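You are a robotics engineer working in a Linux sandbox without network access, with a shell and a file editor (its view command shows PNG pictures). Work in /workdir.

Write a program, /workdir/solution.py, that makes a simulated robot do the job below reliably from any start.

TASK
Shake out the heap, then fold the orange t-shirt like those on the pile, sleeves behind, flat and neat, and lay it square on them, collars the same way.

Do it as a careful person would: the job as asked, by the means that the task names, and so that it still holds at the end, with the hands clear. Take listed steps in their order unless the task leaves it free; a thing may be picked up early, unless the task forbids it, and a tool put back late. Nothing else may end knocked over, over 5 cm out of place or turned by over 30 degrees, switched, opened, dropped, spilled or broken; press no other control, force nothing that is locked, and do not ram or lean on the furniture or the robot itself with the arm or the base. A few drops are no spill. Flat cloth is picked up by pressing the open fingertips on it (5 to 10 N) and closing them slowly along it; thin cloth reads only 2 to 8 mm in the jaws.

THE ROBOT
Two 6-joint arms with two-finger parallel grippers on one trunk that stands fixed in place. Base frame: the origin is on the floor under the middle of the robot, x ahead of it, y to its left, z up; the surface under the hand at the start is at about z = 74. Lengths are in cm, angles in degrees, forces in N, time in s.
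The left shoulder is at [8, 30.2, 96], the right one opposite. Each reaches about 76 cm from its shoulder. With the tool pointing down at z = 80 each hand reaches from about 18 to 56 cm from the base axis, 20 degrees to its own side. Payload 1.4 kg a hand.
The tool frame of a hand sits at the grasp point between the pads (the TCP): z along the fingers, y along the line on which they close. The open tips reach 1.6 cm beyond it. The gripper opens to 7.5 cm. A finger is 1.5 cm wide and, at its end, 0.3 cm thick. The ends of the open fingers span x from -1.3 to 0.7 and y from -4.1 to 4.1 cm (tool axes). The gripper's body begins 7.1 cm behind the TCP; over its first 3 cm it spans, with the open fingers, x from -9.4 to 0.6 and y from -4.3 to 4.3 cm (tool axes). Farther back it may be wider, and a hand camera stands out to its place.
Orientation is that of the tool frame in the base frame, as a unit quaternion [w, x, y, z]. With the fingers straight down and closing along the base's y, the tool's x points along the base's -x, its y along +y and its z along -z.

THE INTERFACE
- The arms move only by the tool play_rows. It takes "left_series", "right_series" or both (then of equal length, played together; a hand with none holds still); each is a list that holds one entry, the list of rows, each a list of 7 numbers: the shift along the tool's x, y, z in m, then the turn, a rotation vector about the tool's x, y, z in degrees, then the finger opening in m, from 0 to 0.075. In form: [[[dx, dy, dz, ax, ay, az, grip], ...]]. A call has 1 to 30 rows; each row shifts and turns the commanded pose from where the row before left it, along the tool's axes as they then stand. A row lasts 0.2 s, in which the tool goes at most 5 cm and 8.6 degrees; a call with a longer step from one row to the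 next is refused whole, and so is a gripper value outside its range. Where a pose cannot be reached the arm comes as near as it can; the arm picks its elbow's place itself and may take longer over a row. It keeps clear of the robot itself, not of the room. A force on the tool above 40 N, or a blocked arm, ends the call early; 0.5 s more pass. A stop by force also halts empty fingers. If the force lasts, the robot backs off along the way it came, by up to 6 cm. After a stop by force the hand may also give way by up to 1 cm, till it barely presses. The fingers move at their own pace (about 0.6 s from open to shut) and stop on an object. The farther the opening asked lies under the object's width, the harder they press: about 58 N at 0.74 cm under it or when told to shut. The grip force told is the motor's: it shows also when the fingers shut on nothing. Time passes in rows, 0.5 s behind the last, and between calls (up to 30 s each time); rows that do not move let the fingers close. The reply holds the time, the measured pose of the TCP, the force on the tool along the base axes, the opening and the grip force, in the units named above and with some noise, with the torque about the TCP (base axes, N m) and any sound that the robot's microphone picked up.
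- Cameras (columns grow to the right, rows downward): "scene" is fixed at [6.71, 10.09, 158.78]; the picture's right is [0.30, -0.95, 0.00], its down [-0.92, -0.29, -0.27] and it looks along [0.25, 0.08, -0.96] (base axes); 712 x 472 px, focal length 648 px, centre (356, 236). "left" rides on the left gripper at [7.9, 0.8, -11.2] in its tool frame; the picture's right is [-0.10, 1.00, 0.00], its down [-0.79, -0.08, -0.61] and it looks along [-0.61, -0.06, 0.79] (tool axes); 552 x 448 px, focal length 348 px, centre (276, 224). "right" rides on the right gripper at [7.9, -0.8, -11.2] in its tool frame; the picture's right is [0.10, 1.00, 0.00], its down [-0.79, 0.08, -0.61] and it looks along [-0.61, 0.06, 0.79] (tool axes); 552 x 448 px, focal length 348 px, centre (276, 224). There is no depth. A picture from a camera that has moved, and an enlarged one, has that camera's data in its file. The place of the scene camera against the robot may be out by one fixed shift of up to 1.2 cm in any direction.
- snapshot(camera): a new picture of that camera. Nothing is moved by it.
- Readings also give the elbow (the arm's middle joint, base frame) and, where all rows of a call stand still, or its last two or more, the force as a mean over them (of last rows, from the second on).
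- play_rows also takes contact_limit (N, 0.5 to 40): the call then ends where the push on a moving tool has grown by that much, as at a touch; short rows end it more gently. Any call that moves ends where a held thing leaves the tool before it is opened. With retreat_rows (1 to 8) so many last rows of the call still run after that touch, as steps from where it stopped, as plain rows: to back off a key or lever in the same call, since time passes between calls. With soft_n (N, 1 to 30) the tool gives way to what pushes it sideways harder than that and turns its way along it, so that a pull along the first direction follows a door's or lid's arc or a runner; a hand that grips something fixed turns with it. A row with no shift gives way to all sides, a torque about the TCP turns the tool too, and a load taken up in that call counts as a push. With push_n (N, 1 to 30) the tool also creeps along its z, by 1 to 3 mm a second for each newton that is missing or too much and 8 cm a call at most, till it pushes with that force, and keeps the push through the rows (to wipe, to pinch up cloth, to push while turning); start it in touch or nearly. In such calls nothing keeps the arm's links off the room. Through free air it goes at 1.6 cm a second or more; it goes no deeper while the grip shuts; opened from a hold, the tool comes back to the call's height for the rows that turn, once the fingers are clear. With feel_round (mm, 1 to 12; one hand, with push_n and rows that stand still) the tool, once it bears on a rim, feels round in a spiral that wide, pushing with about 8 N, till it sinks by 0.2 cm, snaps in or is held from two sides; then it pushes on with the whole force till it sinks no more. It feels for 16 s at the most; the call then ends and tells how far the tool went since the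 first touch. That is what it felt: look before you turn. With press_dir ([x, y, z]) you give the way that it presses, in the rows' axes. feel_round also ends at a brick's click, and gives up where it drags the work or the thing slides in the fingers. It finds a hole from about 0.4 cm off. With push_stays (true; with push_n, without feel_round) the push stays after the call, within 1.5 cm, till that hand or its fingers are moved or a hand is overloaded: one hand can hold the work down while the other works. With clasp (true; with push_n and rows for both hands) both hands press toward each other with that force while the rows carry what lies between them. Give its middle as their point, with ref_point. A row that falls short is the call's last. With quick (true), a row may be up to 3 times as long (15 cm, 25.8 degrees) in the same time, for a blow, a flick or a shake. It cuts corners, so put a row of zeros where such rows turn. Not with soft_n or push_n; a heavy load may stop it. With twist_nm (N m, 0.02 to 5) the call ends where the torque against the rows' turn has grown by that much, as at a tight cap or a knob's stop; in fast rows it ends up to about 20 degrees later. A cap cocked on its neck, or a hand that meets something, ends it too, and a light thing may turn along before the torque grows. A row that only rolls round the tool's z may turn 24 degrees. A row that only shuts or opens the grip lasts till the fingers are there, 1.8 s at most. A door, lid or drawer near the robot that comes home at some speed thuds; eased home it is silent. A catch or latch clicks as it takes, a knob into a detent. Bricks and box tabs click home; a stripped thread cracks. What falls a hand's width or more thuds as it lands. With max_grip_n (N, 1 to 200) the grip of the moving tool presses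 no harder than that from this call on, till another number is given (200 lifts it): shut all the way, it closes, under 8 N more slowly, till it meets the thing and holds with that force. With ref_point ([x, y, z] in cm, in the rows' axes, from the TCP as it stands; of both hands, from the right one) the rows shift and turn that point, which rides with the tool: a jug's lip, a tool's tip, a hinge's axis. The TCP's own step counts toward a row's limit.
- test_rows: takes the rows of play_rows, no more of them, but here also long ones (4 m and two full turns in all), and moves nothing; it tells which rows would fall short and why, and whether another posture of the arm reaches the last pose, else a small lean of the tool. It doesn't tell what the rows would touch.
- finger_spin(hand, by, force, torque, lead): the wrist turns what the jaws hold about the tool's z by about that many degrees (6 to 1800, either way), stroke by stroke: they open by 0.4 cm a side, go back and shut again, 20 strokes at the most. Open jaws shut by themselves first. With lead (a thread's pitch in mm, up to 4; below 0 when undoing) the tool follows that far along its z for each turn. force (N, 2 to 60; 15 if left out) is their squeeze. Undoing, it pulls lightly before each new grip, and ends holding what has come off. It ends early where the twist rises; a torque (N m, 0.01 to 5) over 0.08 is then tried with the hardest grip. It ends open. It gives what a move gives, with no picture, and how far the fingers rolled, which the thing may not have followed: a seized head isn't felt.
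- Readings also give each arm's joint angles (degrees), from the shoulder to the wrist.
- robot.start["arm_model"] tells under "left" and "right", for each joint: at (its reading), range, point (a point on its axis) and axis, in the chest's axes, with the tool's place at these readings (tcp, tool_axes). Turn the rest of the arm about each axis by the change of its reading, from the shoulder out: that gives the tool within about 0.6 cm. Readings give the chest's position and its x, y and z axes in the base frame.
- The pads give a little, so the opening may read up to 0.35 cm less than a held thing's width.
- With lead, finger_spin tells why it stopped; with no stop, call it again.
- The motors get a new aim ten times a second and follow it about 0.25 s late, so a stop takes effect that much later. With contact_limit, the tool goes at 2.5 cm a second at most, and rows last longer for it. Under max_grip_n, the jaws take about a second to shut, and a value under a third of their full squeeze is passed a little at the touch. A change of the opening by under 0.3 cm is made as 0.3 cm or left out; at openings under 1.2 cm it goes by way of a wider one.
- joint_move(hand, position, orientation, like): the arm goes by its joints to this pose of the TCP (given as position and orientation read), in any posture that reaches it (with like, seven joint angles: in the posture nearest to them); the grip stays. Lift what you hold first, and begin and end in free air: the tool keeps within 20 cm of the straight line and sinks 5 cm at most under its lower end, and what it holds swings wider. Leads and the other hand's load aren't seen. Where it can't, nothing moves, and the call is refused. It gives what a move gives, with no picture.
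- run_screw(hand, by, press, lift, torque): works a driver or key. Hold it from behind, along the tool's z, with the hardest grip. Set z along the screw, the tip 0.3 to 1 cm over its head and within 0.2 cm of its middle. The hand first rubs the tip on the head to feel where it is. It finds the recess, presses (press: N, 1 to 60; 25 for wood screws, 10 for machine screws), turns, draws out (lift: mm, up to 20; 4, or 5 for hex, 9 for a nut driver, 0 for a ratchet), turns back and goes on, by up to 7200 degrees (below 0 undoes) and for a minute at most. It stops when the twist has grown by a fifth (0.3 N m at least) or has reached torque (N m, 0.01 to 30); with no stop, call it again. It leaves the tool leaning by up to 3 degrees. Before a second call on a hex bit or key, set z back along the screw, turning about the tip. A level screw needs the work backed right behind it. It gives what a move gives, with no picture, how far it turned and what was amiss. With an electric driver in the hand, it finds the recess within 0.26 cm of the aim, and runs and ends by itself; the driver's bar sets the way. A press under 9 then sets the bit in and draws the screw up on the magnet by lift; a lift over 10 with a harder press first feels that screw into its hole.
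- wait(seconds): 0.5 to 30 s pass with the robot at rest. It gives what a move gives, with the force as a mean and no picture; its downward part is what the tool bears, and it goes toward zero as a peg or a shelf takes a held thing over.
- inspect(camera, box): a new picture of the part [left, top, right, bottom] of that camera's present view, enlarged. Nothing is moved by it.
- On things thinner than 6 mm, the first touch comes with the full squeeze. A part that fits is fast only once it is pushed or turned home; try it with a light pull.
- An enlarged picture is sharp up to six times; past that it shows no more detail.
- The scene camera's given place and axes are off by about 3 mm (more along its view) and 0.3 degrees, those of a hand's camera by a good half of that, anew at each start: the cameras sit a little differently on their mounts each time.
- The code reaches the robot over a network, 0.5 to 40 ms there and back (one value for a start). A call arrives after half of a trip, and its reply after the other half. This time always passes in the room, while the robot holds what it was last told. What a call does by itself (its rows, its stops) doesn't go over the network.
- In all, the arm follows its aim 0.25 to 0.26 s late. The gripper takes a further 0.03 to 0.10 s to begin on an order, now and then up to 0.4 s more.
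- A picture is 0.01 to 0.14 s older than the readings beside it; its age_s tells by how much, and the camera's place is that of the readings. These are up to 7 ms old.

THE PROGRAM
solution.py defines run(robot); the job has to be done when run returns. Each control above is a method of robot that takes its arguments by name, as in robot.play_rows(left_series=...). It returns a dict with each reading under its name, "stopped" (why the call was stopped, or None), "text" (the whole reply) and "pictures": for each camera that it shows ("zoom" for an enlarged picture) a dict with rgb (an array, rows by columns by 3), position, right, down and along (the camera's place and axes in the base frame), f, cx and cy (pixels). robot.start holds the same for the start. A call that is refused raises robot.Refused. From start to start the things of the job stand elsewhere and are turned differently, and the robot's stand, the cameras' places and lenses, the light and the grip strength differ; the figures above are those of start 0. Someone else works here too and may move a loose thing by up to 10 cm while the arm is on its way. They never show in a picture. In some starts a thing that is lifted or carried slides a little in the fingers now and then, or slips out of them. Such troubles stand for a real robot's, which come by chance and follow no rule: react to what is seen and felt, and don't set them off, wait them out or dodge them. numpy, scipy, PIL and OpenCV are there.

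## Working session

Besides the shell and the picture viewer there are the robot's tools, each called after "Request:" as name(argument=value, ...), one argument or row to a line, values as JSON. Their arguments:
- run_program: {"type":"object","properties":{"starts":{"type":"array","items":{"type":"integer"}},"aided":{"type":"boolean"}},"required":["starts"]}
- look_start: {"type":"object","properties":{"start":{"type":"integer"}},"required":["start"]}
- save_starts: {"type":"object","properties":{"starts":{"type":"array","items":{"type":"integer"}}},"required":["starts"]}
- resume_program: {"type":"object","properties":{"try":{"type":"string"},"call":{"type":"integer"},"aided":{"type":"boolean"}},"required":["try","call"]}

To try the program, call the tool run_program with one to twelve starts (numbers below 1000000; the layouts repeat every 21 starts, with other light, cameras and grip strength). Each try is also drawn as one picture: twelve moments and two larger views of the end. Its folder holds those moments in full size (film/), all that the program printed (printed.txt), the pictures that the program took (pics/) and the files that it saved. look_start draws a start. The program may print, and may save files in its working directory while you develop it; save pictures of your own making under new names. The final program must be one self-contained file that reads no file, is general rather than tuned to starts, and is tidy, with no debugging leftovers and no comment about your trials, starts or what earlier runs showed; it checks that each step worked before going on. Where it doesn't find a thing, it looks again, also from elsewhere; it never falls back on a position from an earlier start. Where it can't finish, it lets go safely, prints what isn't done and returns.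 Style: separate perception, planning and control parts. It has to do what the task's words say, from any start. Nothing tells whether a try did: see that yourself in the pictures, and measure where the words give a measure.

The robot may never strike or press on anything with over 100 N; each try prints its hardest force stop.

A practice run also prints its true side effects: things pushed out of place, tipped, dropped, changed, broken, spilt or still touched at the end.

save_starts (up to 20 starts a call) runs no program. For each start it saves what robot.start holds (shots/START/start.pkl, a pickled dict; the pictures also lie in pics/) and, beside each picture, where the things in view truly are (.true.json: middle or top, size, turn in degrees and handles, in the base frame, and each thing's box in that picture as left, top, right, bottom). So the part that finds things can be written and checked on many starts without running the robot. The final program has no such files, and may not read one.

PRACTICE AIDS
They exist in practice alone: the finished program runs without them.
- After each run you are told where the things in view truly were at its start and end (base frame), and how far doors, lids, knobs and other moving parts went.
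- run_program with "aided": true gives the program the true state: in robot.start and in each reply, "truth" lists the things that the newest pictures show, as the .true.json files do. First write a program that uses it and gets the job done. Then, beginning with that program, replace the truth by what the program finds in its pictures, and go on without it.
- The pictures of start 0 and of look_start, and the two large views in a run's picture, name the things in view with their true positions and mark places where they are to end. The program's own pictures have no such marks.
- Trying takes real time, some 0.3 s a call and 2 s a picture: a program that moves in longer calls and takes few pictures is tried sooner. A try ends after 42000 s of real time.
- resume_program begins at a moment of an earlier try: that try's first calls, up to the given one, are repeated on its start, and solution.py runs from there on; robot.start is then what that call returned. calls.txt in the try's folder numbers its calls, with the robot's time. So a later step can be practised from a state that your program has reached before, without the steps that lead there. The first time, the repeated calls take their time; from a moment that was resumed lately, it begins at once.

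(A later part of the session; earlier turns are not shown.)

View /workdir/tmp/m.png

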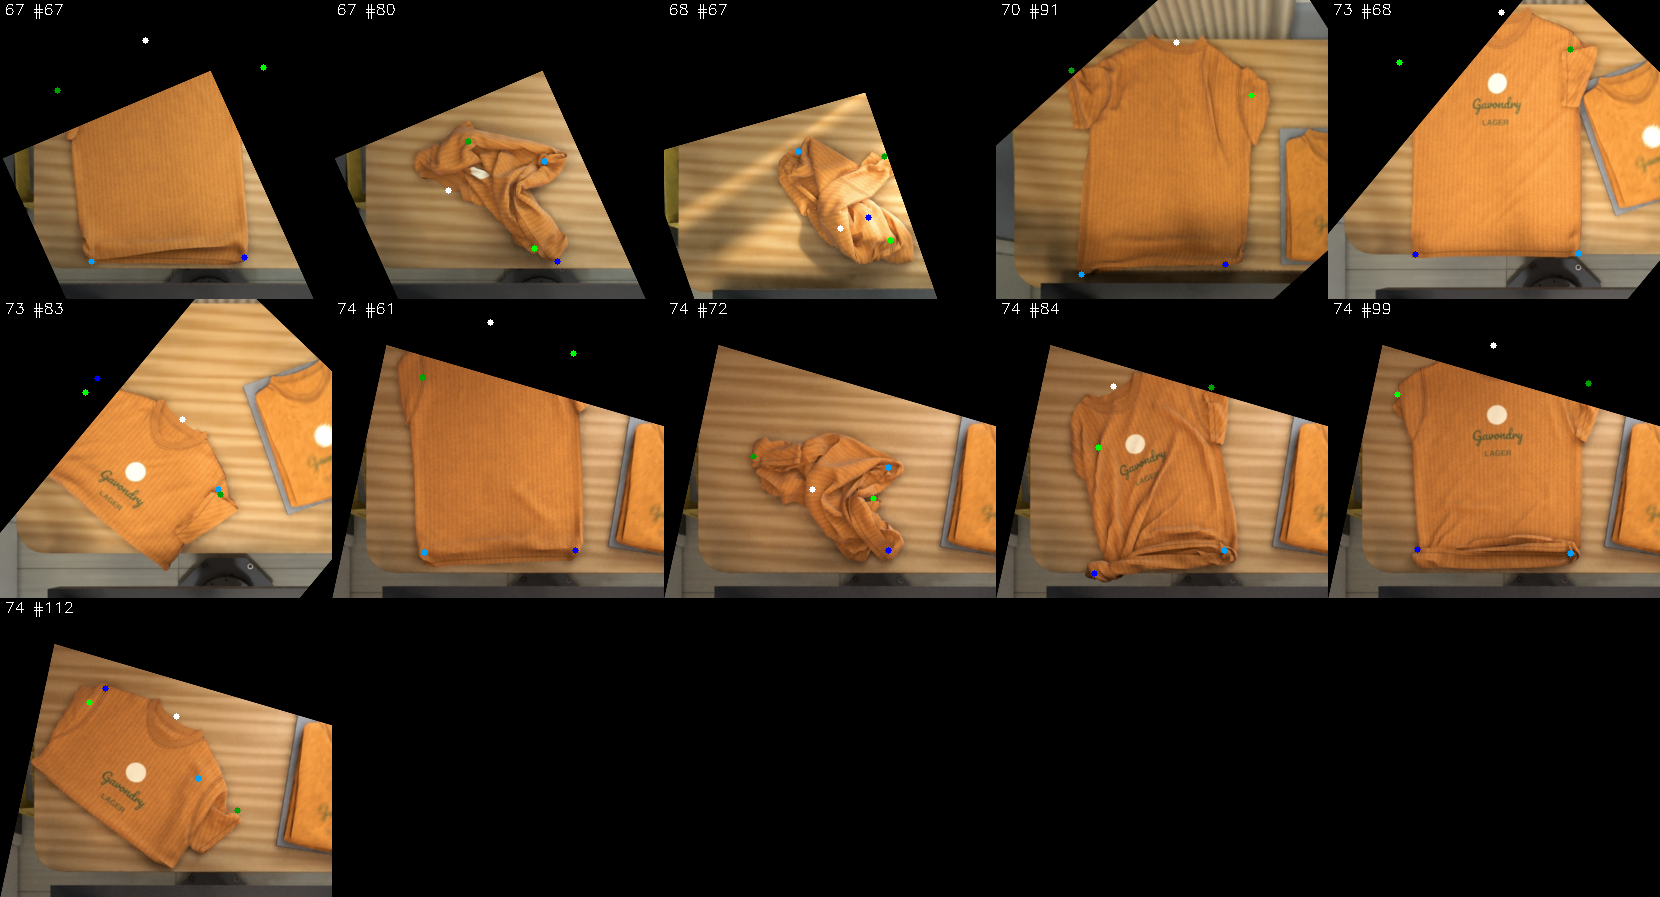

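```bash
cd /workdir && wc -l src/*.py && cat src/a_head.py src/b_kinematics.py src/c_perception.py
```

```text
   98 src/a_head.py
  145 src/b_kinematics.py
  214 src/c_perception.py
  141 src/c_shirt.py
  282 src/d_planning.py
  204 src/e_control.py
  358 src/f_task.py
 1442 total
"""Shake out a heaped t-shirt, fold it like those on the pile and lay it on them.

Lengths are in cm, angles in degrees and forces in N, all in the robot's base frame.
"""
from collections import namedtuple

import cv2
import numpy as np
from scipy import ndimage
from scipy.optimize import least_squares, minimize
from scipy.spatial.transform import Rotation

LEFT, RIGHT = "left", "right"
SIDES = (LEFT, RIGHT)
SIGN = {LEFT: 1.0, RIGHT: -1.0}
OTHER = {LEFT: RIGHT, RIGHT: LEFT}
UP = np.array([0.0, 0.0, 1.0])

TABLE = 74.0
BOARD_SIZE = np.array([38.0, 31.0])
BOARD_TOP = 75.0
FOLDED_SIZE = np.array([37.2, 28.6])
PILE_TOP = 78.9
HEM_WIDTH = 46.4
SHIRT_LENGTH = 67.5


class Trouble(Exception):
    """A step did not work out."""


def vec(*values):
    return np.array(values, float)


def wrap(angle):
    return (angle + 180) % 360 - 180


def norm(v):
    return np.linalg.norm(v, axis=-1)


def unit(v):
    return v / np.maximum(norm(v), 1e-9)[..., None]


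def bearing(v):
    return np.degrees(np.arctan2(v[..., 1], v[..., 0]))


def towards(angle):
    return vec(np.cos(np.radians(angle)), np.sin(np.radians(angle)))


def turned(v, angle):
    return (turn(2, angle)[..., :2, :2] @ v[..., None])[..., 0]


def at_height(spots, height):
    spots = np.asarray(spots, float)[..., :2]
    return np.concatenate([spots, np.full(spots.shape[:-1] + (1,), height)], -1)


def turn(axis, angle):
    """Rotation matrices about a coordinate axis."""
    a = np.radians(np.asarray(angle, float))
    i, j = (axis + 1) % 3, (axis + 2) % 3
    m = np.zeros(a.shape + (3, 3))
    m[..., axis, axis] = 1
    m[..., i, i] = m[..., j, j] = np.cos(a)
    m[..., j, i], m[..., i, j] = np.sin(a), -np.sin(a)
    return m


def angle_between(a, b):
    return np.degrees(np.arccos(np.clip(((a * b).sum((-1, -2)) - 1) / 2, -1, 1)))


class Place(namedtuple("Place", "origin heading")):
    """A frame on the table top: u runs along the heading, v to its left."""

    @property
    def axes(self):
        return np.stack([towards(self.heading), towards(self.heading + 90)])

    def spot(self, u, v=0.0):
        return self.origin + vec(u, v) @ self.axes

    def local(self, spots):
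        return (np.asarray(spots)[..., :2] - self.origin) @ self.axes.T

    def moved(self, u=0.0, v=0.0, angle=0.0):
        return Place(self.spot(u, v), self.heading + angle)

    def outside(self, spots, size):
        """Signed distance from a rectangle of this size round the origin."""
        return (np.abs(self.local(spots)) - np.asarray(size) / 2).max(-1)
# ------------------------------------------------------------------ kinematics

TIP = 1.6
JOINT_RANGE = np.array([[-148, 173], [-88, 118], [2, 175], [-88, 88], [2, 178], [-118, 118]], float)
JOINT_GIVE = vec(0.72, 0.75, 0.7, 2.8, 4.5, 5.0)  # degrees per N m
JOINT_DRAG = vec(0.2, 1.0, 0.8, 0.7, 0.5, 0.5)  # degrees lost to friction
UPPER_ARM, FOREARM, WRIST_LINK = 26.4, np.hypot(24.5, 6.0), 7.4
FOREARM_BEND = np.degrees(np.arctan2(6.0, 24.5))
WRIST_TO_TCP = vec(4.4, 0.0, 16.63)
LEVEL_TOOL = np.array([[0, 0, 1], [0, 1, 0], [-1, 0, 0]], float)
# Balls (x, y, z, radius in the tool frame) that stand for the hand against fixed things and against the other arm.
HAND_HULL = np.array([[7.9, 0, -11.2, 3.2], [0, 3.8, 1, 1], [0, -3.8, 1, 1], [-1, 3.8, -7, 1.8], [-1, -3.8, -7, 1.8],
                      [-8, 3.5, -8, 1.8], [-8, -3.5, -8, 1.8], [-4.4, 0, -14, 3.8]])
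HAND_BALLS = np.array([[9, 0, -12.5, 1], [0, 5, -0.8, 1], [0, -5, -0.8, 1], [-0.5, 5, -7.6, 1], [-0.5, -5, -7.6, 1],
                       [-9.7, 3.9, -6.1, 1.1], [-9.7, -3.9, -6.1, 1.1], [-4.4, 0, -11, 2], [-4.4, 0, -16, 3.4],
                       [3, 0, -11, 0.5]])
ARM_RADII = np.concatenate([HAND_BALLS[:, 3], [3.5, 6.2, 5, 4, 3.5, 5.1, 5, 5, 5, 5]])


def tool_frame(yaw, pitch, roll=0.0):
    """Tool axes as columns; a pitch of 90 points the fingers straight down."""
    return turn(2, yaw) @ turn(1, pitch) @ LEVEL_TOOL @ turn(2, roll)


def yaw_of(frame):
    return bearing(frame[..., :2, 1]) - 90


def shoulder(side):
    return vec(6.0, 30.0 * SIGN[side], 96.0)


def heading_of(side, point):
    return bearing(np.asarray(point)[..., :2] - shoulder(side)[:2])


def radius_of(side, point):
    return norm(np.asarray(point)[..., :2] - shoulder(side)[:2])


def in_tool(point, frame, offsets):
    return point[..., None, :] + offsets @ np.swapaxes(frame, -1, -2)


def arm_chain(side, q):
    """Shoulder, elbow, wrist, hand and TCP positions and the tool frame for joint angles q."""
    s = -SIGN[side]
    yaw = turn(2, s * q[..., 0])
    root = shoulder(side) + yaw @ vec(2, 0, 0)
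    elbow = root + yaw @ turn(1, q[..., 1]) @ vec(0, 0, UPPER_ARM)
    wrist = elbow + yaw @ turn(1, q[..., 1] + q[..., 2] - 90) @ vec(24.5, 0, 6)
    link = yaw @ turn(1, q[..., 1] + q[..., 2] + q[..., 3] - 90)
    hand = wrist + link @ vec(WRIST_LINK, 0, 0)
    frame = link @ turn(2, -s * (q[..., 4] - 90)) @ turn(0, s * q[..., 5]) @ LEVEL_TOOL
    return np.stack([root, elbow, wrist, hand, hand + frame @ WRIST_TO_TCP], -2), frame


def solve_arm(side, point, frame):
    """Joint angles for a tool pose, and how much farther the arm could stretch."""
    s = -SIGN[side]
    hand = point - frame @ WRIST_TO_TCP - shoulder(side)
    yaw = bearing(hand)
    m = turn(2, -yaw) @ frame @ LEVEL_TOOL.T
    pitch = np.degrees(np.arctan2(-m[..., 2, 0], m[..., 0, 0]))
    swing = np.degrees(np.arcsin(np.clip(m[..., 1, 0], -1, 1)))
    m = turn(2, -swing) @ turn(1, -pitch) @ m
    roll = np.degrees(np.arctan2(m[..., 2, 1], m[..., 1, 1]))
    out = norm(hand[..., :2]) - 2 - WRIST_LINK * np.cos(np.radians(pitch))
    high = hand[..., 2] + WRIST_LINK * np.sin(np.radians(pitch))
    span = np.maximum(np.hypot(out, high), 1e-6)

    def corner(a, b, opposite):
        return np.degrees(np.arccos(np.clip((a ** 2 + b ** 2 - opposite ** 2) / (2 * a * b), -1, 1)))

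    q2 = np.degrees(np.arctan2(out, high)) - corner(UPPER_ARM, span, FOREARM)
    q3 = 180 - corner(UPPER_ARM, FOREARM, span) + FOREARM_BEND
    q = np.stack([s * yaw, q2, q3, wrap(pitch - (q2 + q3 - 90)), 90 - s * swing, s * roll], -1)
    return q, UPPER_ARM + FOREARM - span


def margins(side, point, frame):
    """Room left at each joint limit and to the robot's own body and the table; negative where there is none."""
    q, slack = solve_arm(side, point, frame)
    hull, radius = in_tool(point, frame, HAND_HULL[:, :3]), HAND_HULL[:, 3]
    beyond = np.abs(hull - vec(0, 0, 80.5)) - vec(16.5, 45, 2.5)
    plate = norm(np.maximum(beyond, 0)) + np.minimum(beyond.max(-1), 0) - radius
    off = hull - shoulder(side)
    off[..., 2] = np.maximum(off[..., 2] - 2, 0)
    post = norm(off) - radius - 6.5
    chain, _ = arm_chain(side, q)
    root, bone = chain[..., :1, :], chain[..., 1:2, :] - chain[..., :1, :]
    along = np.clip(((hull - root) * bone).sum(-1, keepdims=True) / UPPER_ARM ** 2, 0, 1)
    upper = norm(hull - root - along * bone) - radius - 4.5
    table = (hull[..., 2] - radius - TABLE)[..., [0, 3, 4, 5, 6, 7]] + vec(0.8, 0, 0, 0, 0, 0)
    gaps = np.stack([slack - 0.7, plate.min(-1) - 0.5, post.min(-1) - 0.5, upper.min(-1) - 0.5, table.min(-1) - 0.3], -1)
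    return np.concatenate([np.minimum(q - JOINT_RANGE[:, 0], JOINT_RANGE[:, 1] - q) - 4, 3 * gaps], -1)


def reachable(side, point, frame):
    return margins(side, point, frame).min(-1) > -0.5


def fit_frames(side, points, frames):
    """Turn each frame as little as it takes to make its point reachable."""
    nudges = np.stack([turn(axis, 1.0) for axis in range(3)])
    for _ in range(30):
        now = margins(side, points, frames)
        short = np.maximum(-now, 0)
        if short.max() < 0.2:
            break
        slope = margins(side, points[:, None], nudges @ frames[:, None]) - now[:, None]
        slope = np.clip(slope, -4, 4) * (short > 0)[:, None]
        step = np.linalg.solve(slope @ np.swapaxes(slope, 1, 2) + 0.01 * np.eye(3), slope @ short[..., None])[..., 0]
        step *= np.minimum(1, 8 / np.maximum(norm(step), 1e-9))[:, None]
        frames = Rotation.from_rotvec(step, degrees=True).as_matrix() @ frames
    return frames


def fit_frame(side, point, frame):
    return fit_frames(side, np.asarray(point, float)[None], frame[None])[0]


def arm_balls(side, point, frame):
    q, _ = solve_arm(side, point, frame)
    chain, _ = arm_chain(side, q)
    root, elbow, wrist = (chain[..., k:k + 1, :] for k in range(3))
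    link = turn(2, -SIGN[side] * q[..., 0]) @ turn(1, q[..., 1] + q[..., 2] + q[..., 3] - 90)
    part = np.linspace(0, 1, 5)[:, None]
    return np.concatenate([in_tool(point, frame, HAND_BALLS[:, :3]), wrist + (link @ vec(7.9, 0, 6.7))[..., None, :],
                           elbow + part * (wrist - elbow), root + part[:4] * (elbow - root)], -2)


def clearance(left, right):
    """Gap between the two arms, each given as (TCP, frame)."""
    a, b = arm_balls(LEFT, *left), arm_balls(RIGHT, *right)
    return (norm(a[..., :, None, :] - b[..., None, :, :]) - ARM_RADII[:, None] - ARM_RADII).min((-1, -2))


def braced(side, point, frame, push):
    """The pose to command so that the soft arm rests at (point, frame) while its tool pushes with that force."""
    q, _ = solve_arm(side, point, frame)
    moved = arm_chain(side, q + 0.01 * np.eye(6))[0][:, -1] - arm_chain(side, q)[0][-1]
    torque = moved @ push / np.radians(1.0)
    chain, frame = arm_chain(side, q + JOINT_GIVE * torque + JOINT_DRAG * np.tanh(torque / 0.2))
    return chain[-1], frame
# ------------------------------------------------------------------ perception

CELL = 0.25
GRID = np.stack(np.meshgrid(np.arange(0, 105, CELL), np.arange(-100, 70, CELL), indexing="ij"), -1)
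WORK_AREA = np.stack(np.mgrid[27:80, -55:48], -1).astype(float)
USUAL_WOOD = vec(0.26, 0.42)
FINGER_OUTLINE = np.array([[0.9, -0.2, 2.1], [0.9, 0.7, 2.1], [-1.4, -0.2, 2.1], [-1.4, 0.7, 2.1],
                           [0.9, -0.2, -7.5], [0.9, 3.0, -7.5], [0.9, 2.9, -4.0], [-3.0, 2.9, -4.0]])
PALM_OUTLINE = np.array([[x, y, z] for x in (-6.0, 1.2) for y in (-5.3, 5.3) for z in (-6.9, -10.0)])


def blur(image, sigma):
    return cv2.GaussianBlur(image.astype(np.float32), (0, 0), sigma)


def ramp(value, low, high):
    return np.clip((value - low) / (high - low), 0, 1)


def disc(radius):
    size = 2 * int(round(radius / CELL)) + 1
    return cv2.getStructuringElement(cv2.MORPH_ELLIPSE, (size, size))


def glare(rays):
    """How much a ray's slant toward the light behind the table may wash colours out (0 to 1)."""
    return ramp(rays[..., 0] / np.maximum(-rays[..., 2], 1e-6), 0.3, 0.75)


class View:
    """One picture with its camera, and for each pixel how much it looks like cloth, wood or neither."""

    def __init__(self, picture, hand=None, wood_colour=None):
        self.origin = vec(*picture["position"])
        self.axes = np.array([picture["right"], picture["down"], picture["along"]], float)
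        self.focal, self.centre = picture["f"], vec(picture["cx"], picture["cy"]) - 0.5
        self.hand = hand
        self.rgb = blur(np.asarray(picture["rgb"]), 0.9)
        self.free = np.ones(self.rgb.shape[:2], np.float32)
        if hand is not None:
            self._hide_gripper(*hand)
        red, green, blue = np.moveaxis(np.log(self.rgb + 14), -1, 0)
        self.shade, self.tint = green, np.stack([red - green, green - blue], -1)
        self.wood_colour = self._find_wood_colour() if wood_colour is None else wood_colour
        self._classify(USUAL_WOOD if self.wood_colour is None else self.wood_colour)

    def _hide_gripper(self, point, frame, gap):
        fingers = [(FINGER_OUTLINE + vec(0, gap / 2, 0)) * vec(1, sign, 1) for sign in (1, -1)]
        for outline in fingers + [PALM_OUTLINE]:
            pixels = np.clip(self.project(in_tool(point, frame, outline)), -2e4, 2e4)
            cv2.fillConvexPoly(self.free, cv2.convexHull(pixels.astype(np.int32)), 0)

    def _find_wood_colour(self):
        """The table's tint under this camera's cast: the least red of the warm colours in the work area."""
        points = at_height(WORK_AREA, TABLE)
        rgb, tint = self.sample(self.rgb, points), self.sample(self.tint, points)
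        tint = tint[(self.sample(self.free, points) > 0.9) & (self.steepness(points) > 0.6) & (rgb[..., 0] < 235)
                    & (rgb[..., 1] > 50) & (tint[..., 0] > 0.11) & (tint[..., 1] > 0.22)]
        if len(tint) < 200:
            return None
        return np.median(tint[tint[:, 0] < np.percentile(tint[:, 0], 20) + 0.1], 0)

    def _classify(self, wood_colour):
        """Cloth is redder than the wood round it; where the red is burnt out, it is still the yellower of the two."""
        red, green = self.rgb[..., 0], self.rgb[..., 1]
        reddish, yellowish = np.moveaxis(self.tint - wood_colour.astype(np.float32), -1, 0)
        self.burnt = ramp(red, 225, 248)
        by_red = reddish - 0.15 * yellowish + 0.03 * ramp(green, 110, 160)
        by_yellow = yellowish + 0.16 * ramp(green, 160, 225) - 0.05
        orange = by_red + self.burnt * (by_yellow - by_red)
        warm = ramp(np.minimum(reddish + 0.3 * self.burnt + 0.14, yellowish + 0.24), -0.03, 0.03)
        legible = self.free * ramp(red, 25, 45) * ramp(green, 240, 195)
        orange = ramp(orange - self._wood_limit(orange, warm * self.free), -0.03, 0.03)
        self.cloth, self.wood, self.grey = legible * warm * orange, legible * warm * (1 - orange), legible * (1 - warm)
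        self.ink = legible * ramp(reddish, -0.1, -0.25) * ramp(yellowish, -0.2, -0.1) * (1 - self.burnt)

    def _wood_limit(self, orange, warm):
        """For each pixel how orange wood may be there, judged from the surfaces nearby that have a grain."""
        points, cell = at_height(GRID[::2, ::2], TABLE), 2 * CELL
        warm = (self.sample(warm, points) > 0.7) * (self.steepness(points) > 0.45)
        orange, blue = self.sample(blur(orange, 1.0), points), self.sample(np.log(blur(self.rgb[..., 2], 1.0) + 14), points)

        def mean(values, radius):
            return blur(values * warm, radius / cell) / (blur(warm, radius / cell) + 1e-4)

        dx, dy = np.gradient(mean(blue, 0.5) - mean(blue, 1.3))
        scale = 1 / np.maximum(dx ** 2 + dy ** 2, 0.012 ** 2)
        grain = np.hypot(mean(scale * (dx ** 2 - dy ** 2), 2.0), mean(scale * 2 * dx * dy, 2.0))
        weight = warm * ramp(grain, 0.6, 0.85) * ramp(orange, 0.17, 0.11)
        for _ in range(2):
            total, count = (blur(values, 3 / cell) + 0.3 * blur(values, 10 / cell) for values in (orange * weight, weight))
            level = total / (count + 0.01)
            weight = weight * ramp(orange - level, 0.1, 0.05)
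        spread = np.sqrt(blur(weight * (orange - level) ** 2, 5 / cell) / (blur(weight, 5 / cell) + 0.01))
        limit = level + 0.04 + (0.025 + 1.8 * spread) * ramp(grain, 0.4, 0.85) + 0.04 * ramp(count, 0.03, 0.0)
        corners = np.float32([[0, 0], [1, 0], [1, 1], [0, 1]]) * 40 + (160, 120)
        spots = points[corners[:, 1].astype(int), corners[:, 0].astype(int)]
        local = (spots - self.origin) @ self.axes.T
        mapping = cv2.getPerspectiveTransform(np.float32(corners), np.float32(self.centre + self.focal * local[:, :2] / local[:, 2:]))
        return cv2.warpPerspective(np.float32(limit), mapping, self.free.shape[::-1], borderValue=0.1)

    def burnt_box(self):
        """The part of the picture in which the work area is overexposed, if there is much of it."""
        points = at_height(WORK_AREA, TABLE)
        burnt = (self.sample(self.free * (self.rgb[..., 1] > 190) * self.burnt, points) > 0.5) & (self.steepness(points) > 0.65)
        if burnt.sum() < 250:
            return None
        low, high = np.percentile(self.project(points[burnt]), [1, 99], axis=0)
        size = vec(*self.free.shape[::-1])
        half = np.maximum((high - low) / 2 + 10, size / 6)
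        return [int(edge) for edge in np.clip([(low + high) / 2 - half, (low + high) / 2 + half], 0, size).ravel()]

    def project(self, points):
        local = (points - self.origin) @ self.axes.T
        return self.centre + self.focal * local[..., :2] / np.maximum(local[..., 2:], 0.1)

    def sample(self, image, points):
        """The image's values at a 2-D array of points; 0 outside the picture."""
        pixels = self.project(points).astype(np.float32)
        return cv2.remap(image.astype(np.float32, copy=False), pixels, None, cv2.INTER_LINEAR)

    def through(self, points, height):
        """Where the rays to these points cross another height."""
        rays = points - self.origin
        return self.origin + rays * ((height - self.origin[2]) / rays[..., 2:])

    def steepness(self, points):
        return -unit(points - self.origin)[..., 2]

    def evidence(self, points):
        """Cloth, wood and grey at a 2-D array of points, each weighted by how far this view can be trusted there."""
        trust = ramp(self.steepness(points), 0.5, 0.75) * (1.0 if self.hand is None else 0.4)
        pale = trust * (1 - 0.8 * glare(points - self.origin))
        return np.array([trust * self.sample(self.cloth, points), pale * self.sample(self.wood, points),
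                         pale * self.sample(self.grey, points)])

    def off_pile(self, points, pile, size, low, high):
        """How far the rays to these points pass by a block on the pile's place."""
        return np.min([pile.outside(self.through(points, height), size) for height in np.linspace(low, high, 3)], 0)


def pile_misfit(samples, pile, softness):
    """How badly a pile at this place explains the sampled colours."""
    total = 0.0
    for view, points, cloth, wood, grey in samples:
        shirts = ramp(view.off_pile(points, pile, FOLDED_SIZE + 0.2, BOARD_TOP + 0.7, PILE_TOP - 0.6), softness, -softness)
        rim = ramp(view.off_pile(points, pile, BOARD_SIZE, TABLE, BOARD_TOP), softness, -softness) * (1 - shirts)
        total += shirts @ (wood - cloth) + rim @ (wood - 0.5 * grey)
    return total


def cloth_vote(views, points):
    """From 1 where the views agree on cloth to -1 where they agree on wood; 0 where neither is seen."""
    cloth, wood, _ = sum(view.evidence(points) for view in views)
    return (cloth - wood) / (cloth + wood + 0.05)


def pile_candidates(views):
    """The best rough place for a rectangle of the pile's size, and the best one that lies across it."""
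    points = at_height(GRID[::4, ::4], PILE_TOP - 1)
    score = cloth_vote(views, points).astype(np.float32)
    offsets = np.stack(np.mgrid[-30:31, -30:31], -1)
    found = []
    for heading in range(-90, 90, 6):
        gap = Place(vec(0, 0), heading).outside(offsets, FOLDED_SIZE)
        match = cv2.filter2D(score, -1, (gap < -0.5) - 0.4 * ((gap > 1) & (gap < 5)), borderType=cv2.BORDER_CONSTANT)
        found.append((match.max(), Place(points.reshape(-1, 3)[match.argmax(), :2], heading)))
    best = max(found, key=lambda item: item[0])[1]
    across = [item for item in found if abs(wrap(2 * (item[1].heading - best.heading))) > 130]
    return [best, max(across, key=lambda item: item[0])[1]]


def fit_pile(views, pile):
    """Refine the pile's place."""
    for reach, softness, stride in ((8, 2.0, 4), (4.5, 0.5, 2)):
        points = at_height(GRID[::stride, ::stride], PILE_TOP - 2)
        points = points[np.abs(pile.outside(points, FOLDED_SIZE + 2)) < reach][None]
        samples = []
        for view in views:
            colours = view.evidence(points)[:, 0]
            seen = colours.sum(0) > 0.02
            samples.append((view, points[0, seen], *colours[:, seen]))
        simplex = softness * np.vstack([np.zeros(3), np.diag([1.0, 1.0, 3.0])])
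        fit = minimize(lambda p: pile_misfit(samples, pile.moved(*p), softness) + 0.02 * p @ p, np.zeros(3),
                       method="Nelder-Mead", options={"initial_simplex": simplex, "xatol": 0.05, "fatol": 0.5})
        pile = pile.moved(*fit.x)
    return pile


def lettering(views, pile):
    """How much the tint varies where the pile's print would be."""
    points = at_height([[pile.spot(u, v) for v in np.arange(-7, 7, 0.3)] for u in np.arange(-11, -4, 0.3)], PILE_TOP)
    spreads, weights = [], []
    for view in views:
        seen = view.sample(view.cloth + view.wood, points) > 0.5
        spreads.append(np.abs(np.diff(view.sample(view.tint[..., 0], points)[::3], axis=0))[seen[:-3:3] & seen[3::3]].sum())
        weights.append(seen.sum() / 3)
    return sum(spreads) / (sum(weights) + 1)


def find_pile(views, guess=None):
    """The pile's place, heading toward its collars, and how much of its rim was seen to fit (0 to 1)."""
    points = GRID[::2, ::2]
    fits = []
    for start in [guess] if guess else pile_candidates(views):
        pile = fit_pile(views, start)
        rim = at_height(points[np.abs(pile.outside(points, FOLDED_SIZE) + 2.5) < 1], PILE_TOP)
        round_it = at_height(points[np.abs(pile.outside(points, BOARD_SIZE) - 3) < 1], TABLE)
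        fits.append(((cloth_vote(views, rim[None]) > 0).mean() * (cloth_vote(views, round_it[None]) < -0.2).mean() ** 0.5, pile))
    quality, pile = max(fits, key=lambda fit: fit[0])
    if guess is None:
        note("lettering", 100 * lettering(views, pile), 100 * lettering(views, pile.moved(angle=180)))
        pile = pile.moved(angle=180 * (lettering(views, pile.moved(angle=180)) > 1.5 * lettering(views, pile)))
    return Place(pile.origin, wrap(pile.heading)), quality
```

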